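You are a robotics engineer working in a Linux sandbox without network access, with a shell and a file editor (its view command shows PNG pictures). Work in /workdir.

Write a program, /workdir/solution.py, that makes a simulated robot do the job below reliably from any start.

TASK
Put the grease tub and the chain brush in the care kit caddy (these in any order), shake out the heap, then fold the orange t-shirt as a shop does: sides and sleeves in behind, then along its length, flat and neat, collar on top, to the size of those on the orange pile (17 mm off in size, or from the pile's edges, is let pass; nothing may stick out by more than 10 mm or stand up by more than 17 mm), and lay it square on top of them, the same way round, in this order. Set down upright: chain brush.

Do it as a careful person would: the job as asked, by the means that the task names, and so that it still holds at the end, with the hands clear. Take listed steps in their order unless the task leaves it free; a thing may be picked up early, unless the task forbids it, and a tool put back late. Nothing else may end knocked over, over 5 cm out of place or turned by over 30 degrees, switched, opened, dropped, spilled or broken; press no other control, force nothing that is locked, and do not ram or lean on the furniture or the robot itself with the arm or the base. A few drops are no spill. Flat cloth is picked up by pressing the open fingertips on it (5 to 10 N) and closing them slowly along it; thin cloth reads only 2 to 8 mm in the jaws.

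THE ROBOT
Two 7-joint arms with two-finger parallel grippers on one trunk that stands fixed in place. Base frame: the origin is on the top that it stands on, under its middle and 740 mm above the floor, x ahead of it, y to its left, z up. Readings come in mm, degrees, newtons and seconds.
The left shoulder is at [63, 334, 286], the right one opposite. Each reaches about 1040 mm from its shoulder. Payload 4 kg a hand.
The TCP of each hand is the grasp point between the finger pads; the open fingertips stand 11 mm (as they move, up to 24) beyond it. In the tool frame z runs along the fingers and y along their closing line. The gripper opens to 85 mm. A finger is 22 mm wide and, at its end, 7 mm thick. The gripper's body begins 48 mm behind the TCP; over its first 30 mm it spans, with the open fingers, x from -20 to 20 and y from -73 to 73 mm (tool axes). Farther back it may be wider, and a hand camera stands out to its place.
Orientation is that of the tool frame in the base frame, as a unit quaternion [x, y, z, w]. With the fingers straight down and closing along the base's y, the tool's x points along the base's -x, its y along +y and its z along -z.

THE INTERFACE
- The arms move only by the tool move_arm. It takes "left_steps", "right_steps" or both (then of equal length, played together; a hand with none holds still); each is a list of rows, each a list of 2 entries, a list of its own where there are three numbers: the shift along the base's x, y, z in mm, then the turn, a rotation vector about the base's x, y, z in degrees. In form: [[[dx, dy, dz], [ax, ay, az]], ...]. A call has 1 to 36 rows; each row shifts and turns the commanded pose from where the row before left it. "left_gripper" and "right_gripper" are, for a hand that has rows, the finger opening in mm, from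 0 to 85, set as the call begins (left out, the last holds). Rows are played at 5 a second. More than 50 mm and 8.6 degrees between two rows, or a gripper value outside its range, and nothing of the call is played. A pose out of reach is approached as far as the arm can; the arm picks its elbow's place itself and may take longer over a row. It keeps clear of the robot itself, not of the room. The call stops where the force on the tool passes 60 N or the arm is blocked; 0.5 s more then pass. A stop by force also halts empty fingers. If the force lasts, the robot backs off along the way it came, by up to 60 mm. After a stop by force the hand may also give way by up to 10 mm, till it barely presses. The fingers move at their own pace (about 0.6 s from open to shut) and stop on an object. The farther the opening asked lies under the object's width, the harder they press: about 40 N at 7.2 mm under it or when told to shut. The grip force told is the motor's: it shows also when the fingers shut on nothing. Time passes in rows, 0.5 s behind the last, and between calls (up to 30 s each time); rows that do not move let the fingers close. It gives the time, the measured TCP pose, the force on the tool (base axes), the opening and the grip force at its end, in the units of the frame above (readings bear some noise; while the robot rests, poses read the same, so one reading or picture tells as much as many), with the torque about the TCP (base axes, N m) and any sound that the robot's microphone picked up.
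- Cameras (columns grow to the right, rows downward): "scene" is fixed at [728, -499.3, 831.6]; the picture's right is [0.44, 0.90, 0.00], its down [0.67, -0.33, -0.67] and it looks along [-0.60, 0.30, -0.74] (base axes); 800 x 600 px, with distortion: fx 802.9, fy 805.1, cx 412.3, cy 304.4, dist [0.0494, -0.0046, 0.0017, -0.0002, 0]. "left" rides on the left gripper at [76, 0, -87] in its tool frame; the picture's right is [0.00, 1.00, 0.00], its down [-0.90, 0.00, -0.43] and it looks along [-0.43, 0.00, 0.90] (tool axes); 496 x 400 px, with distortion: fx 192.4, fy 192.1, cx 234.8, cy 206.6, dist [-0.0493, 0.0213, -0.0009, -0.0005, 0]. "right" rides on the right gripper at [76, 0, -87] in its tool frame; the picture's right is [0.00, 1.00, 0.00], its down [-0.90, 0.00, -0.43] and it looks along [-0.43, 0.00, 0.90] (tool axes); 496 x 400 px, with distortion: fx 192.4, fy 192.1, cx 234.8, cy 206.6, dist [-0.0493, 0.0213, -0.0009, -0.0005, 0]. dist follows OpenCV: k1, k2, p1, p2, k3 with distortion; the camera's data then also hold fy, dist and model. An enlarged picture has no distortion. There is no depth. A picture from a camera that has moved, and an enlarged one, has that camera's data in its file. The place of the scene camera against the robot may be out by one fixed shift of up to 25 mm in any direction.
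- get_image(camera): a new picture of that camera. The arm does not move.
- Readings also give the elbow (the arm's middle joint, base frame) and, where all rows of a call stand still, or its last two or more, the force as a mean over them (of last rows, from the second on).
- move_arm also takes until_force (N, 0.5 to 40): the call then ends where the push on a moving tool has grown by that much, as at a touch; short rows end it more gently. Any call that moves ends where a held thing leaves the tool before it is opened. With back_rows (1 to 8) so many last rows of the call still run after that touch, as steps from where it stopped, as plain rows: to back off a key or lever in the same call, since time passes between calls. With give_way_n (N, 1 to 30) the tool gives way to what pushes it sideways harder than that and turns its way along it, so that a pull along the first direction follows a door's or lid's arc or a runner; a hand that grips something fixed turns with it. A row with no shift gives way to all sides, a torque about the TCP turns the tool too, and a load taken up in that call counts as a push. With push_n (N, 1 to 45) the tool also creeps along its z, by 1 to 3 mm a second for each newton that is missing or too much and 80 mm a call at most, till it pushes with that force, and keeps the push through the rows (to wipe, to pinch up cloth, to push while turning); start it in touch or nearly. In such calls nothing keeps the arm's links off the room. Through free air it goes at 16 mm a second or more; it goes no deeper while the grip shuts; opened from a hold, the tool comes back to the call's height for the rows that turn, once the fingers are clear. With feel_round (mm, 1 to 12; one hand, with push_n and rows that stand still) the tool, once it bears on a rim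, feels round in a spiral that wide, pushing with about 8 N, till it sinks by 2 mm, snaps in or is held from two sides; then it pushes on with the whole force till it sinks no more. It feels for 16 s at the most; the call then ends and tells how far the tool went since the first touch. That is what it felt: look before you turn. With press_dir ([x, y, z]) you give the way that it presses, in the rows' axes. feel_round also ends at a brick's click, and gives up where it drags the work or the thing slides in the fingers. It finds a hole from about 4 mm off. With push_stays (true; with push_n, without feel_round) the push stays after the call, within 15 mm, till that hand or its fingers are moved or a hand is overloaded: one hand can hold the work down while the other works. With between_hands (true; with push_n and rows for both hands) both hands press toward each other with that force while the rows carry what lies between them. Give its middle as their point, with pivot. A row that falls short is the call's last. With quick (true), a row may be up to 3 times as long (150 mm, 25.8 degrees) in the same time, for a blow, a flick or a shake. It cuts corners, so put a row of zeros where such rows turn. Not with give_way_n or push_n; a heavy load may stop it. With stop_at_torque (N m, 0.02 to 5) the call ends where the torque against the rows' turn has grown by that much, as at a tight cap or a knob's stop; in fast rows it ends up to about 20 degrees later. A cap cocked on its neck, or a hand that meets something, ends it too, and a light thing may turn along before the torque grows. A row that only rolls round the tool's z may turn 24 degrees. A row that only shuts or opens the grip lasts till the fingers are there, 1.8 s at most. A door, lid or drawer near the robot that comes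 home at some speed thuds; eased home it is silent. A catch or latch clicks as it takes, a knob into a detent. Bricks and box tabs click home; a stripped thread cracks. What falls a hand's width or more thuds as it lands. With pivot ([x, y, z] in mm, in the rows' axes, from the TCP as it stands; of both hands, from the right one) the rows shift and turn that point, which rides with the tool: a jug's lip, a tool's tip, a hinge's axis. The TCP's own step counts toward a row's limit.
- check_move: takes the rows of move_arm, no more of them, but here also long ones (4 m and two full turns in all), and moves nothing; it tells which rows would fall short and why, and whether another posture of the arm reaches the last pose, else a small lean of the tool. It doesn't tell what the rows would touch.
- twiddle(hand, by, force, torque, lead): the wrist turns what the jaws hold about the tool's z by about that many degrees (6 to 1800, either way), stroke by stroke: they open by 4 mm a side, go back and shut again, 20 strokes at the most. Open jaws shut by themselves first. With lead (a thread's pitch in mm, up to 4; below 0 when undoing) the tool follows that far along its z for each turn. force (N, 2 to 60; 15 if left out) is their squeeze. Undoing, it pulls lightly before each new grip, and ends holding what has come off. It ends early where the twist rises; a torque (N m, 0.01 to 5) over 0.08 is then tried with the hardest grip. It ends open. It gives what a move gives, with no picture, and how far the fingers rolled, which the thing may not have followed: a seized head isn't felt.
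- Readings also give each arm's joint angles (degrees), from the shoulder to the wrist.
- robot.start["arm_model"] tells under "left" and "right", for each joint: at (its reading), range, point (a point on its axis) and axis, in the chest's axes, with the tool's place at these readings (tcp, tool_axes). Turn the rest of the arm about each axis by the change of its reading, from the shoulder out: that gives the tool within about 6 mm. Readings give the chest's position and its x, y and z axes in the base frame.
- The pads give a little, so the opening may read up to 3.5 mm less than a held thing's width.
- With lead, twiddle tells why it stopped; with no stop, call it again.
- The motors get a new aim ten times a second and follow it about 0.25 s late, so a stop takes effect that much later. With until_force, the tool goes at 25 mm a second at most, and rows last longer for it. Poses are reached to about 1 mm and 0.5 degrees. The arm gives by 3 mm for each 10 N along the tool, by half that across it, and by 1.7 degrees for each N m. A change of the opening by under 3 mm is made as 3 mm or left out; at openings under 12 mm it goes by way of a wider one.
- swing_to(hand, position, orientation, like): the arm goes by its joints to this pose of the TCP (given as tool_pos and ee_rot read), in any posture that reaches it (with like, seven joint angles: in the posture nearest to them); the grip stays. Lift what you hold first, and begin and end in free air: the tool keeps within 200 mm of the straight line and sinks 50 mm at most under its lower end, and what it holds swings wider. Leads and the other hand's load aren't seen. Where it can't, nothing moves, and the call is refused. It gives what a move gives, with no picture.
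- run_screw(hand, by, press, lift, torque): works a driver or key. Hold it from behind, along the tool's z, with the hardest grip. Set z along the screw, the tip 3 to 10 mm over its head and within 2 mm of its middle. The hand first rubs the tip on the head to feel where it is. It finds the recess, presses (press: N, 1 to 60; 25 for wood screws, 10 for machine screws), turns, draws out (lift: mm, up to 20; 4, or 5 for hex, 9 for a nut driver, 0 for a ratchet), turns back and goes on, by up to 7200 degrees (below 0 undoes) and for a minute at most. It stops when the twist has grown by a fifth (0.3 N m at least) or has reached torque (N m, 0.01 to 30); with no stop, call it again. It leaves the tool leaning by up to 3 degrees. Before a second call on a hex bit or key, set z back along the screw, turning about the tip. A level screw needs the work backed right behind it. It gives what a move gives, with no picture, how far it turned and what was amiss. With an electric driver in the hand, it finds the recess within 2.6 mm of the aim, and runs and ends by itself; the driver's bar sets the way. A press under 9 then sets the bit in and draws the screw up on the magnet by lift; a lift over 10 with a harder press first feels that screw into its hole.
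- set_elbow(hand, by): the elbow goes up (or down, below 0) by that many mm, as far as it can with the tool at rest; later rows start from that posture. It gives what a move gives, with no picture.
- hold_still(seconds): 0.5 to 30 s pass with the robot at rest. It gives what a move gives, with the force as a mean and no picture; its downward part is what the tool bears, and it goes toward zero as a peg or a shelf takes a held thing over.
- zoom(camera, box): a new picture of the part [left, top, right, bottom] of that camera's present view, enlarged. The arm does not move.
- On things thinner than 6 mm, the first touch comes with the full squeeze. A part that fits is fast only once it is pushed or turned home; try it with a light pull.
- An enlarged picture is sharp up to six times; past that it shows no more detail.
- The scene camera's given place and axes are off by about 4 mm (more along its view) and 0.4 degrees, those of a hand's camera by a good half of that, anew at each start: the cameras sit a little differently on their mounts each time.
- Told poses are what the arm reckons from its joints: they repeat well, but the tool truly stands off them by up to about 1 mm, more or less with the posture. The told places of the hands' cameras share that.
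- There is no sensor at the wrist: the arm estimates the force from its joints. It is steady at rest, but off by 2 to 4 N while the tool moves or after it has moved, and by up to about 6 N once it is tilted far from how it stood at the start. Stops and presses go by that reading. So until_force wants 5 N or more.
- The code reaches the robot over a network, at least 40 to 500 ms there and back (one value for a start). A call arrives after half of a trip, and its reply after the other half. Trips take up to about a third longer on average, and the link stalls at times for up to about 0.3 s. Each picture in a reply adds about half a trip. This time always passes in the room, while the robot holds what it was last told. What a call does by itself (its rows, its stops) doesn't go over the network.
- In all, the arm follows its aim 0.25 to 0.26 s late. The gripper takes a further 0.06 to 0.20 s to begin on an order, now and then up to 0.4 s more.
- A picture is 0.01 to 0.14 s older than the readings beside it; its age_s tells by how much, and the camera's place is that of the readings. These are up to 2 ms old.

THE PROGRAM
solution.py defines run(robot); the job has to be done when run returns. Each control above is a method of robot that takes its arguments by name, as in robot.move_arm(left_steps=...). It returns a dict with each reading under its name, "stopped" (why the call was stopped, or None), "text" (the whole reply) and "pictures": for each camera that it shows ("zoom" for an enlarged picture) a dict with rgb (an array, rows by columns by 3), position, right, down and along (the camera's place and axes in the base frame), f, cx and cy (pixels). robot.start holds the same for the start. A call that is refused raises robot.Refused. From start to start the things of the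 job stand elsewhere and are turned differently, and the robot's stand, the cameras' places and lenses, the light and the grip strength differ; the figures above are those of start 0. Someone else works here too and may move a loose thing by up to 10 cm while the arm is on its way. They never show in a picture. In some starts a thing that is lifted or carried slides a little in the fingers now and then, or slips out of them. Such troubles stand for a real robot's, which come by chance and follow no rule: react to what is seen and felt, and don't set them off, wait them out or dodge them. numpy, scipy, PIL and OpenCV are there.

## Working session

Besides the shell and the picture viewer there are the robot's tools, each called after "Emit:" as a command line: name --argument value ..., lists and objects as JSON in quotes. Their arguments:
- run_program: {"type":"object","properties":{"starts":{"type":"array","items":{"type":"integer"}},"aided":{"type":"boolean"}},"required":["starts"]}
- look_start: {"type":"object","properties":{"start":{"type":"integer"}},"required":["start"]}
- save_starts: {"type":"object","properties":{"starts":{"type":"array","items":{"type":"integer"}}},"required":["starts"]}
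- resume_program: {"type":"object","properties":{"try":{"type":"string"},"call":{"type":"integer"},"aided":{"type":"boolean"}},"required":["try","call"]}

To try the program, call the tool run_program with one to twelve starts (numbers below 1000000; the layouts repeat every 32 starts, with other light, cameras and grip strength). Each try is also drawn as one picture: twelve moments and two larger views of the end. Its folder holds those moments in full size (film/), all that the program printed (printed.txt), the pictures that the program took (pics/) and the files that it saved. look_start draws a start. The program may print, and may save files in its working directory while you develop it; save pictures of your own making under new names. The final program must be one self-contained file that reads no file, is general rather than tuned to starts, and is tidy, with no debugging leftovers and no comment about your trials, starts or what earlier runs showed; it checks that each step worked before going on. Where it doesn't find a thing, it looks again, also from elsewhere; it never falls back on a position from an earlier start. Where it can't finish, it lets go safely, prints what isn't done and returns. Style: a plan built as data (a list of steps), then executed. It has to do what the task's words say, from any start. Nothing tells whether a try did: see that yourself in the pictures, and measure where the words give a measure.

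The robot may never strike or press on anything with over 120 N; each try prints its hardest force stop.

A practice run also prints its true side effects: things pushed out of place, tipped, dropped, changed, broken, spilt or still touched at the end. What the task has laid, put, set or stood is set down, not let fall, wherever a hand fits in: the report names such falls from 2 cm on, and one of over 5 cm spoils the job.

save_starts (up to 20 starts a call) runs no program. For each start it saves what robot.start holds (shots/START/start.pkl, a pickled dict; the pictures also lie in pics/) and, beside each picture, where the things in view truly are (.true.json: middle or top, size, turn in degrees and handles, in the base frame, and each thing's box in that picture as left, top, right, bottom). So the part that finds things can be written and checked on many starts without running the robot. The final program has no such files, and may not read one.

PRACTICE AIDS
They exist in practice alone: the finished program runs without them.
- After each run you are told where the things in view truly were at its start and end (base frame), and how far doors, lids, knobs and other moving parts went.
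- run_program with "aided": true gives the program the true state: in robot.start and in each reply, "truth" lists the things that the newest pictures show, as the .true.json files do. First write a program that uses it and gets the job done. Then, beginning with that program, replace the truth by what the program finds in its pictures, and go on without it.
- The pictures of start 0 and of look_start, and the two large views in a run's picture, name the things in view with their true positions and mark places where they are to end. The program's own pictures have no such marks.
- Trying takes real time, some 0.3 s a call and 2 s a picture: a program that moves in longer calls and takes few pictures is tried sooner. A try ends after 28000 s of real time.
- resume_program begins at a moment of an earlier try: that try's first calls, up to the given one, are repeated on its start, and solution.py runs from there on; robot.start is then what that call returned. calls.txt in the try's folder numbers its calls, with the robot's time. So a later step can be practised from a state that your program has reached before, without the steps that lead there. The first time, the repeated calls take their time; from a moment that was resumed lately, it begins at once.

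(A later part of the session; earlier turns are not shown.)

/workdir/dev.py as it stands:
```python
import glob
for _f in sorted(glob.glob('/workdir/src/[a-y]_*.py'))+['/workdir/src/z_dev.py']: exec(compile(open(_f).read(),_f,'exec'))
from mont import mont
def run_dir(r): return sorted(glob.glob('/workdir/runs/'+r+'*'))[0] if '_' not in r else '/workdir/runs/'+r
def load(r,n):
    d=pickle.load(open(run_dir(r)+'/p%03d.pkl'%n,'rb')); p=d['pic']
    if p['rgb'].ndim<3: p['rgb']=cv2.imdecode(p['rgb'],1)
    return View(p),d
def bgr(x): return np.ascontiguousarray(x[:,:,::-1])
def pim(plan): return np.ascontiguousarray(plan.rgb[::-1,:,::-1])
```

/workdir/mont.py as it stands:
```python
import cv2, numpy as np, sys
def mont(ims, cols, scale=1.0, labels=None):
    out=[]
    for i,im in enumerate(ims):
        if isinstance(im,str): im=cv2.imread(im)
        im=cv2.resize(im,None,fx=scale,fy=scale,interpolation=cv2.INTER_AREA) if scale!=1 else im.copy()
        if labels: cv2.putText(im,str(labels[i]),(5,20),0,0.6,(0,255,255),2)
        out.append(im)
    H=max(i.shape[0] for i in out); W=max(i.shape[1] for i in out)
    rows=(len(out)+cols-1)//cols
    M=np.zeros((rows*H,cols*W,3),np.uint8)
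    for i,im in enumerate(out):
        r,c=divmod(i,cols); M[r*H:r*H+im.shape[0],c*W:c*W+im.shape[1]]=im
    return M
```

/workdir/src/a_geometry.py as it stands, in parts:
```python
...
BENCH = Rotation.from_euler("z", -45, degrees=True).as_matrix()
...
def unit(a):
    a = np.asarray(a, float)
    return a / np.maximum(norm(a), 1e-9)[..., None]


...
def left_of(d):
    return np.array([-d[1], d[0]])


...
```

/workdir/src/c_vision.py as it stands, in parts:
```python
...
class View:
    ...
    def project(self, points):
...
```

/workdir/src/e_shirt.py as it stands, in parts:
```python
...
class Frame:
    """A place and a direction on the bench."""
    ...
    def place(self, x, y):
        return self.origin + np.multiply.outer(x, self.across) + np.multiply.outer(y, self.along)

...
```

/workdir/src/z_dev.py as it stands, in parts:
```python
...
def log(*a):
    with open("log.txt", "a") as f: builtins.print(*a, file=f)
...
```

Emit:
run_program --starts '[11,19,2,7,4,22,15,3]' --aided true

```text
start 11: the program ran to its end; ended at 155 s after 63 calls; force stops 0; side effects: none; picture: runs/022_start11/film.png
truly, at the start (base frame, mm): grease tub middle [276.0, -302.0, 19.0], turned -38.0 degrees; care kit caddy top [304.0, -471.0, 4.0], turned -45.0 degrees; chain brush middle [229.0, -352.0, 18.0], turned -41.0 degrees; orange t-shirt middle [322.0, 13.0, 22.0], its own corners (two of the hem, then the upper outer ends) [[267.0, 25.0, 3.0], [329.0, 16.0, 2.0], [311.0, -56.0, 1.0], [356.0, 132.0, 2.0]], the middle of its top edge [380.0, 14.0, 2.0], 22% lying open; wash bottle middle [364.0, -206.0, 49.0], turned -45.0 degrees; oil bottle middle [320.0, -250.0, 44.0], turned -45.0 degrees; care kit caddy middle [335.0, -440.0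, 11.0], turned -45.0 degrees; yellow polishing cloth middle [517.0, -225.0, 16.0], its own corners [[541.0, -240.0, 1.0], [476.0, -301.0, 1.0], [583.0, -285.0, 48.0], [618.0, -147.0, 1.0]], 27% lying open; bottle cap middle [178.0, -392.0, 10.0], turned -45.0 degrees; bottle cap middle [144.0, -426.0, 10.0], turned -45.0 degrees
truly, at the end (base frame, mm): grease tub middle [276.0, -302.0, 19.0], turned -38.0 degrees; care kit caddy top [304.0, -471.0, 4.0], turned -45.0 degrees; chain brush middle [229.0, -352.0, 18.0], turned -41.0 degrees; orange t-shirt middle [260.0, 23.0, 8.0], its own corners (two of the hem, then the upper outer ends) [[140.0, 201.0, 15.0], [209.0, 244.0, 15.0], [268.0, -55.0, 27.0], [294.0, -22.0, 10.0]], the middle of its top edge [352.0, -159.0, 2.0], 57% lying open; oil bottle middle [320.0, -250.0, 44.0], turned -45.0 degrees; wash bottle middle [364.0, -206.0, 49.0], turned -45.0 degrees; bottle cap middle [178.0, -392.0, 10.0], turned -45.0 degrees; care kit caddy middle [335.0, -440.0, 11.0], turned -45.0 degrees; bottle cap middle [144.0, -426.0, 10.0], turned -45.0 degrees; yellow polishing cloth middle [517.0, -225.0, 16.0], its own corners [[541.0, -240.0, 1.0], [476.0, -301.0, 1.0], [583.0, -285.0, 48.0], [618.0, -147.0, 1.0]], 27% lying open

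start 19: the program ran to its end; ended at 141 s after 59 calls; force stops 0; side effects: none; picture: runs/022_start19/film.png
truly, at the start (base frame, mm): grease tub middle [277.0, -288.0, 19.0], turned -160.0 degrees; care kit caddy top [304.0, -471.0, 4.0], turned -45.0 degrees; chain brush middle [233.0, -349.0, 18.0], turned -53.0 degrees; orange t-shirt middle [389.0, -5.0, 22.0], its own corners (two of the hem, then the upper outer ends) [[333.0, 2.0, 3.0], [395.0, -2.0, 2.0], [384.0, -75.0, 1.0], [411.0, 116.0, 2.0]], the middle of its top edge [446.0, 2.0, 2.0], 22% lying open; care kit caddy middle [334.0, -441.0, 11.0], turned -45.0 degrees; yellow polishing cloth middle [517.0, -226.0, 16.0], its own corners [[541.0, -240.0, 1.0], [475.0, -301.0, 1.0], [583.0, -285.0, 48.0], [618.0, -148.0, 1.0]], 27% lying open; wash bottle middle [364.0, -206.0, 49.0], turned -45.0 degrees; oil bottle middle [320.0, -250.0, 44.0], turned -45.0 degrees; bottle cap middle [177.0, -392.0, 10.0], turned -45.0 degrees; bottle cap middle [144.0, -426.0, 10.0], turned -45.0 degrees
truly, at the end (base frame, mm): grease tub middle [277.0, -288.0, 19.0], turned -160.0 degrees; care kit caddy top [304.0, -471.0, 4.0], turned -45.0 degrees; chain brush middle [233.0, -349.0, 18.0], turned -53.0 degrees; orange t-shirt middle [260.0, 22.0, 8.0], its own corners (two of the hem, then the upper outer ends) [[108.0, 182.0, 17.0], [197.0, 223.0, 15.0], [274.0, -53.0, 18.0], [346.0, -72.0, 10.0]], the middle of its top edge [369.0, -150.0, 2.0], 56% lying open; oil bottle middle [320.0, -250.0, 44.0], turned -45.0 degrees; wash bottle middle [364.0, -206.0, 49.0], turned -45.0 degrees; bottle cap middle [177.0, -392.0, 10.0], turned -45.0 degrees; care kit caddy middle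 [334.0, -441.0, 11.0], turned -45.0 degrees; bottle cap middle [144.0, -426.0, 10.0], turned -45.0 degrees; yellow polishing cloth middle [517.0, -226.0, 16.0], its own corners [[541.0, -240.0, 1.0], [475.0, -301.0, 1.0], [583.0, -285.0, 48.0], [618.0, -148.0, 1.0]], 27% lying open

start 2: the program ran to its end; ended at 157 s after 65 calls; force stops 0; side effects: none; picture: runs/022_start2/film.png
truly, at the start (base frame, mm): grease tub middle [289.0, -304.0, 19.0], turned -46.0 degrees; care kit caddy top [304.0, -471.0, 4.0], turned -45.0 degrees; chain brush middle [212.0, -334.0, 18.0], turned -53.0 degrees; orange t-shirt middle [325.0, 12.0, 22.0], its own corners (two of the hem, then the upper outer ends) [[270.0, 20.0, 3.0], [331.0, 15.0, 2.0], [319.0, -58.0, 1.0], [350.0, 133.0, 2.0]], the middle of its top edge [382.0, 17.0, 2.0], 22% lying open; care kit caddy middle [334.0, -441.0, 11.0], turned -45.0 degrees; wash bottle middle [364.0, -206.0, 49.0], turned -45.0 degrees; yellow polishing cloth middle [517.0, -226.0, 16.0], its own corners [[541.0, -240.0, 1.0], [475.0, -301.0, 1.0], [583.0, -285.0, 48.0], [618.0, -148.0, 1.0]], 27% lying open; oil bottle middle [320.0, -250.0, 44.0], turned -45.0 degrees; bottle cap middle [177.0, -392.0, 10.0], turned -45.0 degrees
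truly, at the end (base frame, mm): grease tub middle [289.0, -304.0, 19.0], turned -46.0 degrees; care kit caddy top [304.0, -471.0, 4.0], turned -45.0 degrees; chain brush middle [212.0, -334.0, 18.0], turned -53.0 degrees; orange t-shirt middle [265.0, 36.0, 10.0], its own corners (two of the hem, then the upper outer ends) [[149.0, 194.0, 7.0], [220.0, 223.0, 11.0], [278.0, -54.0, 23.0], [345.0, -2.0, 15.0]], the middle of its top edge [351.0, -149.0, 2.0], 52% lying open; oil bottle middle [320.0, -250.0, 44.0], turned -45.0 degrees; wash bottle middle [364.0, -206.0, 49.0], turned -45.0 degrees; bottle cap middle [177.0, -392.0, 10.0], turned -45.0 degrees; care kit caddy middle [334.0, -441.0, 11.0], turned -45.0 degrees; bottle cap middle [144.0, -426.0, 10.0], turned -45.0 degrees; yellow polishing cloth middle [517.0, -226.0, 16.0], its own corners [[541.0, -240.0, 1.0], [475.0, -301.0, 1.0], [583.0, -285.0, 48.0], [618.0, -148.0, 1.0]], 27% lying open

start 7: the program crashed; ended at 154 s after 61 calls; force stops 0; side effects: club tee is still touched; picture: runs/022_start7/film.png
truly, at the start (base frame, mm): grease tub middle [277.0, -294.0, 19.0], turned -50.0 degrees; care kit caddy top [304.0, -471.0, 4.0], turned -45.0 degrees; chain brush middle [234.0, -350.0, 18.0], turned -46.0 degrees; orange t-shirt middle [399.0, -14.0, 22.0], its own corners (two of the hem, then the upper outer ends) [[343.0, -14.0, 3.0], [405.0, -11.0, 2.0], [403.0, -84.0, 1.0], [407.0, 109.0, 2.0]], the middle of its top edge [455.0, -1.0, 2.0], 22% lying open; care kit caddy middle [335.0, -440.0, 11.0], turned -45.0 degrees; wash bottle middle [364.0, -206.0, 49.0], turned -45.0 degrees; yellow polishing cloth middle [517.0, -225.0, 16.0], its own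 corners [[541.0, -240.0, 1.0], [476.0, -301.0, 1.0], [583.0, -285.0, 48.0], [618.0, -147.0, 1.0]], 27% lying open; oil bottle middle [320.0, -250.0, 44.0], turned -45.0 degrees; bottle cap middle [178.0, -392.0, 10.0], turned -45.0 degrees; bottle cap middle [144.0, -426.0, 10.0], turned -45.0 degrees
truly, at the end (base frame, mm): grease tub middle [277.0, -294.0, 19.0], turned -50.0 degrees; care kit caddy top [304.0, -471.0, 4.0], turned -45.0 degrees; chain brush middle [234.0, -350.0, 18.0], turned -46.0 degrees; orange t-shirt middle [288.0, 46.0, 11.0], its own corners (two of the hem, then the upper outer ends) [[132.0, 197.0, 15.0], [301.0, 269.0, 4.0], [467.0, 33.0, 85.0], [356.0, -14.0, 15.0]], the middle of its top edge [364.0, -148.0, 2.0], 66% lying open; wash bottle middle [364.0, -206.0, 49.0], turned -45.0 degrees; yellow polishing cloth middle [517.0, -225.0, 16.0], its own corners [[541.0, -240.0, 1.0], [476.0, -301.0, 1.0], [583.0, -285.0, 48.0], [618.0, -147.0, 1.0]], 27% lying open; oil bottle middle [320.0, -250.0, 44.0], turned -45.0 degrees
Traceback (most recent call last):
  File "solution.py", line 722, in run
    fold_side(arms, frame, plan, mask, side)
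    ~~~~~~~~~^^^^^^^^^^^^^^^^^^^^^^^^^^^^^^^
  File "solution.py", line 823, in fold_side
    turn_over(arms, {hand: (*frame.place(side * (2 * 97 - x), y), frame.angle) for hand, (x, y) in grips.items()}, 10)
    ~~~~~~~~~^^^^^^^^^^^^^^^^^^^^^^^^^^^^^^^^^^^^^^^^^^^^^^^^^^^^^^^^^^^^^^^^^^^^^^^^^^^^^^^^^^^^^^^^^^^^^^^^^^^^^^^^^
  File "solution.py", line 805, in turn_over
    arms.travel(stops, step=30)
    ~~~~~~~~~~~^^^^^^^^^^^^^^^^
  File "solution.py", line 298, in travel
    self.go(self.plan(stops, grip, spacing=2 * step), step=step, grip=grip)
    ~~~~~~~^^^^^^^^^^^^^^^^^^^^^^^^^^^^^^^^^^^^^^^^^^^^^^^^^^^^^^^^^^^^^^^^
  File "solution.py", line 343, in go
    raise Trouble(reply["stopped"] or "a pose was out of reach")
<run_path>.Trouble: stopped in row 4 (left hand): the held thing left the tool; the commanded pose is now the measured one

start 4: the program ran to its end; ended at 145 s after 61 calls; force stops 0; side effects: none; picture: runs/022_start4/film.png
truly, at the start (base frame, mm): grease tub middle [284.0, -301.0, 19.0], turned -38.0 degrees; care kit caddy top [304.0, -471.0, 4.0], turned -45.0 degrees; chain brush middle [210.0, -347.0, 18.0], turned -47.0 degrees; orange t-shirt middle [338.0, 0.0, 22.0], its own corners (two of the hem, then the upper outer ends) [[293.0, 32.0, 3.0], [346.0, 0.0, 2.0], [302.0, -59.0, 1.0], [416.0, 96.0, 2.0]], the middle of its top edge [392.0, -21.0, 2.0], 22% lying open; care kit caddy middle [334.0, -441.0, 11.0], turned -45.0 degrees; wash bottle middle [364.0, -206.0, 49.0], turned -45.0 degrees; yellow polishing cloth middle [517.0, -226.0, 16.0], its own corners [[541.0, -240.0, 1.0], [475.0, -301.0, 1.0], [583.0, -285.0, 48.0], [618.0, -148.0, 1.0]], 27% lying open; oil bottle middle [320.0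, -250.0, 44.0], turned -45.0 degrees
truly, at the end (base frame, mm): grease tub middle [284.0, -301.0, 19.0], turned -38.0 degrees; care kit caddy top [304.0, -471.0, 4.0], turned -45.0 degrees; chain brush middle [210.0, -347.0, 18.0], turned -47.0 degrees; orange t-shirt middle [270.0, 24.0, 9.0], its own corners (two of the hem, then the upper outer ends) [[147.0, 207.0, 15.0], [235.0, 252.0, 16.0], [336.0, -23.0, 11.0], [270.0, -84.0, 36.0]], the middle of its top edge [358.0, -153.0, 2.0], 53% lying open; oil bottle middle [320.0, -250.0, 44.0], turned -45.0 degrees; wash bottle middle [364.0, -206.0, 49.0], turned -45.0 degrees; bottle cap middle [177.0, -392.0, 10.0], turned -45.0 degrees; care kit caddy middle [334.0, -441.0, 11.0], turned -45.0 degrees; bottle cap middle [144.0, -426.0, 10.0], turned -45.0 degrees; yellow polishing cloth middle [517.0, -226.0, 16.0], its own corners [[541.0, -240.0, 1.0], [475.0, -301.0, 1.0], [583.0, -285.0, 48.0], [618.0, -148.0, 1.0]], 27% lying open

start 22: the program ran to its end; ended at 142 s after 61 calls; force stops 0; side effects: none; picture: runs/022_start22/film.png
truly, at the start (base frame, mm): grease tub middle [285.0, -296.0, 19.0], turned -42.0 degrees; care kit caddy top [304.0, -471.0, 4.0], turned -45.0 degrees; chain brush middle [216.0, -325.0, 18.0], turned -42.0 degrees; orange t-shirt middle [311.0, -17.0, 22.0], its own corners (two of the hem, then the upper outer ends) [[258.0, 0.0, 3.0], [318.0, -16.0, 2.0], [294.0, -85.0, 1.0], [356.0, 97.0, 2.0]], the middle of its top edge [369.0, -22.0, 2.0], 22% lying open; care kit caddy middle [335.0, -440.0, 11.0], turned -45.0 degrees; wash bottle middle [364.0, -206.0, 49.0], turned -45.0 degrees; yellow polishing cloth middle [517.0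, -225.0, 16.0], its own corners [[541.0, -240.0, 1.0], [476.0, -301.0, 1.0], [583.0, -285.0, 48.0], [618.0, -147.0, 1.0]], 27% lying open; oil bottle middle [320.0, -250.0, 44.0], turned -45.0 degrees; bottle cap middle [178.0, -392.0, 10.0], turned -45.0 degrees; bottle cap middle [144.0, -426.0, 10.0], turned -45.0 degrees
truly, at the end (base frame, mm): grease tub middle [285.0, -296.0, 19.0], turned -42.0 degrees; care kit caddy top [304.0, -471.0, 4.0], turned -45.0 degrees; chain brush middle [216.0, -325.0, 18.0], turned -42.0 degrees; orange t-shirt middle [264.0, 38.0, 9.0], its own corners (two of the hem, then the upper outer ends) [[129.0, 198.0, 18.0], [206.0, 251.0, 14.0], [338.0, -37.0, 21.0], [328.0, 14.0, 17.0]], the middle of its top edge [378.0, -135.0, 2.0], 54% lying open; oil bottle middle [320.0, -250.0, 44.0], turned -45.0 degrees; wash bottle middle [364.0, -206.0, 49.0], turned -45.0 degrees; bottle cap middle [178.0, -392.0, 10.0], turned -45.0 degrees; care kit caddy middle [335.0, -440.0, 11.0], turned -45.0 degrees; bottle cap middle [144.0, -426.0, 10.0], turned -45.0 degrees; yellow polishing cloth middle [517.0, -225.0, 16.0], its own corners [[541.0, -240.0, 1.0], [476.0, -301.0, 1.0], [583.0, -285.0, 48.0], [618.0, -147.0, 1.0]], 27% lying open

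start 15: the program crashed; ended at 136 s after 54 calls; force stops 0; side effects: none; picture: runs/022_start15/film.png
truly, at the start (base frame, mm): grease tub middle [285.0, -312.0, 19.0], turned -43.0 degrees; care kit caddy top [304.0, -471.0, 4.0], turned -45.0 degrees; chain brush middle [217.0, -343.0, 18.0], turned -52.0 degrees; orange t-shirt middle [369.0, 2.0, 22.0], its own corners (two of the hem, then the upper outer ends) [[317.0, 21.0, 3.0], [376.0, 3.0, 2.0], [348.0, -65.0, 1.0], [419.0, 114.0, 1.0]], the middle of its top edge [426.0, -6.0, 2.0], 22% lying open; wash bottle middle [364.0, -206.0, 49.0], turned -45.0 degrees; yellow polishing cloth middle [517.0, -225.0, 16.0], its own corners [[541.0, -240.0, 1.0], [476.0, -301.0, 1.0], [583.0, -285.0, 48.0], [618.0, -147.0, 1.0]], 27% lying open; oil bottle middle [320.0, -250.0, 44.0], turned -45.0 degrees; care kit caddy middle [335.0, -440.0, 11.0], turned -45.0 degrees; bottle cap middle [178.0, -392.0, 10.0], turned -45.0 degrees; bottle cap middle [144.0, -426.0, 10.0], turned -45.0 degrees
truly, at the end (base frame, mm): grease tub middle [285.0, -312.0, 19.0], turned -43.0 degrees; care kit caddy top [304.0, -471.0, 4.0], turned -45.0 degrees; chain brush middle [217.0, -343.0, 18.0], turned -52.0 degrees; orange t-shirt middle [282.0, 24.0, 7.0], its own corners (two of the hem, then the upper outer ends) [[130.0, 184.0, 8.0], [282.0, 269.0, 6.0], [488.0, 35.0, 6.0], [322.0, -23.0, 16.0]], the middle of its top edge [358.0, -169.0, 2.0], 74% lying open; oil bottle middle [320.0, -250.0, 44.0], turned -45.0 degrees; wash bottle middle [364.0, -206.0, 49.0], turned -45.0 degrees; bottle cap middle [178.0, -392.0, 10.0], turned -45.0 degrees; care kit caddy middle [335.0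, -440.0, 11.0], turned -45.0 degrees; bottle cap middle [144.0, -426.0, 10.0], turned -45.0 degrees; yellow polishing cloth middle [517.0, -225.0, 16.0], its own corners [[541.0, -240.0, 1.0], [476.0, -301.0, 1.0], [583.0, -285.0, 48.0], [618.0, -147.0, 1.0]], 27% lying open
Traceback (most recent call last):
  File "solution.py", line 723, in run
    plan, mask = survey(arms, frame)
                 ~~~~~~^^^^^^^^^^^^^
  File "solution.py", line 793, in survey
    arms.untwist("right")
    ~~~~~~~~~~~~^^^^^^^^^
  File "solution.py", line 353, in untwist
    self.reading.update(self.robot.swing_to(
                        ~~~~~~~~~~~~~~~~~~~^
Refused: 3214.6738883504995 is not a number from -1000 to 1000

start 3: the program ran to its end; ended at 175 s after 66 calls; force stops 0; side effects: none; picture: runs/022_start3/film.png
truly, at the start (base frame, mm): grease tub middle [246.0, -273.0, 19.0], turned -40.0 degrees; care kit caddy top [268.0, -436.0, 4.0], turned -45.0 degrees; chain brush middle [191.0, -323.0, 18.0], turned -43.0 degrees; orange t-shirt middle [372.0, 0.0, 22.0], its own corners (two of the hem, then the upper outer ends) [[321.0, 22.0, 3.0], [379.0, 0.0, 2.0], [347.0, -66.0, 1.0], [429.0, 109.0, 2.0]], the middle of its top edge [429.0, -11.0, 2.0], 22% lying open; care kit caddy middle [299.0, -405.0, 11.0], turned -45.0 degrees; yellow polishing cloth middle [482.0, -190.0, 16.0], its own corners [[506.0, -205.0, 1.0], [440.0, -266.0, 1.0], [548.0, -249.0, 48.0], [583.0, -112.0, 1.0]], 27% lying open; wash bottle middle [329.0, -170.0, 49.0], turned -45.0 degrees; oil bottle middle [285.0, -214.0, 44.0], turned -45.0 degrees; bottle cap middle [142.0, -357.0, 10.0], turned -45.0 degrees; bottle cap middle [108.0, -391.0, 10.0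], turned -45.0 degrees
truly, at the end (base frame, mm): grease tub middle [246.0, -273.0, 19.0], turned -40.0 degrees; care kit caddy top [268.0, -436.0, 4.0], turned -45.0 degrees; chain brush middle [191.0, -323.0, 18.0], turned -43.0 degrees; orange t-shirt middle [234.0, 53.0, 10.0], its own corners (two of the hem, then the upper outer ends) [[111.0, 206.0, 22.0], [200.0, 251.0, 9.0], [248.0, -37.0, 23.0], [312.0, 7.0, 16.0]], the middle of its top edge [313.0, -120.0, 2.0], 54% lying open; oil bottle middle [285.0, -214.0, 44.0], turned -45.0 degrees; care kit caddy middle [299.0, -405.0, 11.0], turned -45.0 degrees; wash bottle middle [329.0, -170.0, 49.0], turned -45.0 degrees; bottle cap middle [142.0, -357.0, 10.0], turned -45.0 degrees; bottle cap middle [108.0, -391.0, 10.0], turned -45.0 degrees; yellow polishing cloth middle [482.0, -190.0, 16.0], its own corners [[506.0, -205.0, 1.0], [440.0, -266.0, 1.0], [548.0, -249.0, 48.0], [583.0, -112.0, 1.0]], 27% lying open
```

```bash
cd /workdir && cat > hang.py <<'E'
from dev import *
import sys
def corners(d):
    t=[t for t in d['truth'] if t['name']=='orange t-shirt'][0]
    return np.array([BENCH.T@c for c in t['own_corners']+[t['neck']]]),t
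for r in sorted(glob.glob('runs/%s_*'%sys.argv[1])):
    out=r[9:].ljust(8)+open(r+'/log.txt').readline().split()[-1]
    try:
        for n in (8,9,11):
            c,t=corners(load(r[5:],n)[1]); x=unit(c[1,:2]-c[0,:2]); back=-left_of(x)
            if n<11: o=[[ (p[:2]-c[4,:2])@x, -(p[2]-c[4,2]), (p[:2]-c[4,:2])@back] for p in c[2:4]]
            else: o=[[ (p[:2]-c[4,:2])@x, (p[:2]-c[4,:2])@back, p[2]] for p in c[2:4]]
            out+=' | '+' '.join('%4d %4d %4d,'%tuple(k) for k in o)
        out+=' %.2f top %d'%(t['lies_open'],t['top_z'])
        for n in (13,15): out+=' %d'%corners(load(r[5:],n)[1])[1]['top_z']
    except Exception as e: pass
    print(out)
E
python3 hang.py 022; cat > frs.py <<'E'
"plans of all starts of a run in the frame logged as 'frame': frs.py RUN n,n x0,x1,y0,y1 scale"
from dev import *
import sys,re
x0,x1,y0,y1=eval(sys.argv[3]); sc=float(sys.argv[4]); ims=[];lab=[]
for n in sys.argv[2].split(','):
  for r in sorted(glob.glob('runs/%s_*'%sys.argv[1])):
    n,*z=str(n).split(':'); z=float(z[0]) if z else 6
    m=re.search(r'frame \[\s*(\S+)\s+(\S+?)\s*\] (\S+)',open(r+'/log.txt').read())
    try: v,d=load(r[5:],int(n))
    except FileNotFoundError: continue
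    if not m: continue
    F=Frame((float(m[1]),float(m[2])),float(m[3]))
    X,Y=np.meshgrid(np.arange(x0,x1,sc),np.arange(y1,y0,-sc)); P=F.place(X,Y)
    px=v.project(np.dstack([P,np.full_like(X,z)])).astype(np.float32); im=bgr(cv2.remap(v.rgb,px[...,0],px[...,1],cv2.INTER_LINEAR))
    for x in (-94,94): im[::4,int((x-x0)/sc)]=(255,255,0)
    for y in (0,-229,-437):
        if y0<y<=y1: im[int((y1-y)/sc),::4]=(255,255,0)
    ims.append(im); lab.append(r.split('start')[1])
cv2.imwrite('v/a.png',mont(ims,min(len(ims),max(1,int(1700/ims[0].shape[1]))),1,lab))
E
python3 frs.py 022 11 "-250,250,-460,20" 1.25
```

```text
start11 0 |  182  -74    0, -159  -74   22, |  188  -68   12, -158  -67   18, |  214  -90   20, -228 -106    6, 0.95 top 26 41 34
start15 3 |  171  -82    6, -158  -75   19, |  178  -78    4, -164  -69    2, |  204 -123    6, -212 -105   11, 0.91 top 35
start19 0 |  186  -84   20, -157  -66   22, |  194  -82   16, -176  -61   10, |  224 -106    4, -160  -63   17, 0.90 top 24 31 36
start2  1 |  188  -81   34, -172  -65   24, |  194  -75   16, -173  -57   21, |  211 -118    5, -199  -64   28, 0.92 top 33 47 46
start22 2 |  166  -85  -12, -176  -63   24, |  168  -83  -33, -175  -63    7, |  159 -110    6, -245  -84   10, 0.96 top 28 36 46
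start3  3 |  167  -75   20, -157  -74   27, |  169  -64   34, -164  -64   44, |  214 -102    9, -181  -42   19, 0.86 top 30 43 44
start4  2 |  147  -94  -68, -189  -70  -27, |  136  -85  -64, -192  -64  -38, |  140 -126    8, -179 -121    3, 0.91 top 38 40 40
start7  1 |  171  -71   17, -168  -64   18, |  165  -67   21, -172  -58   14, |  216 -107    1, -184  -69   26, 0.92 top 30 45
```

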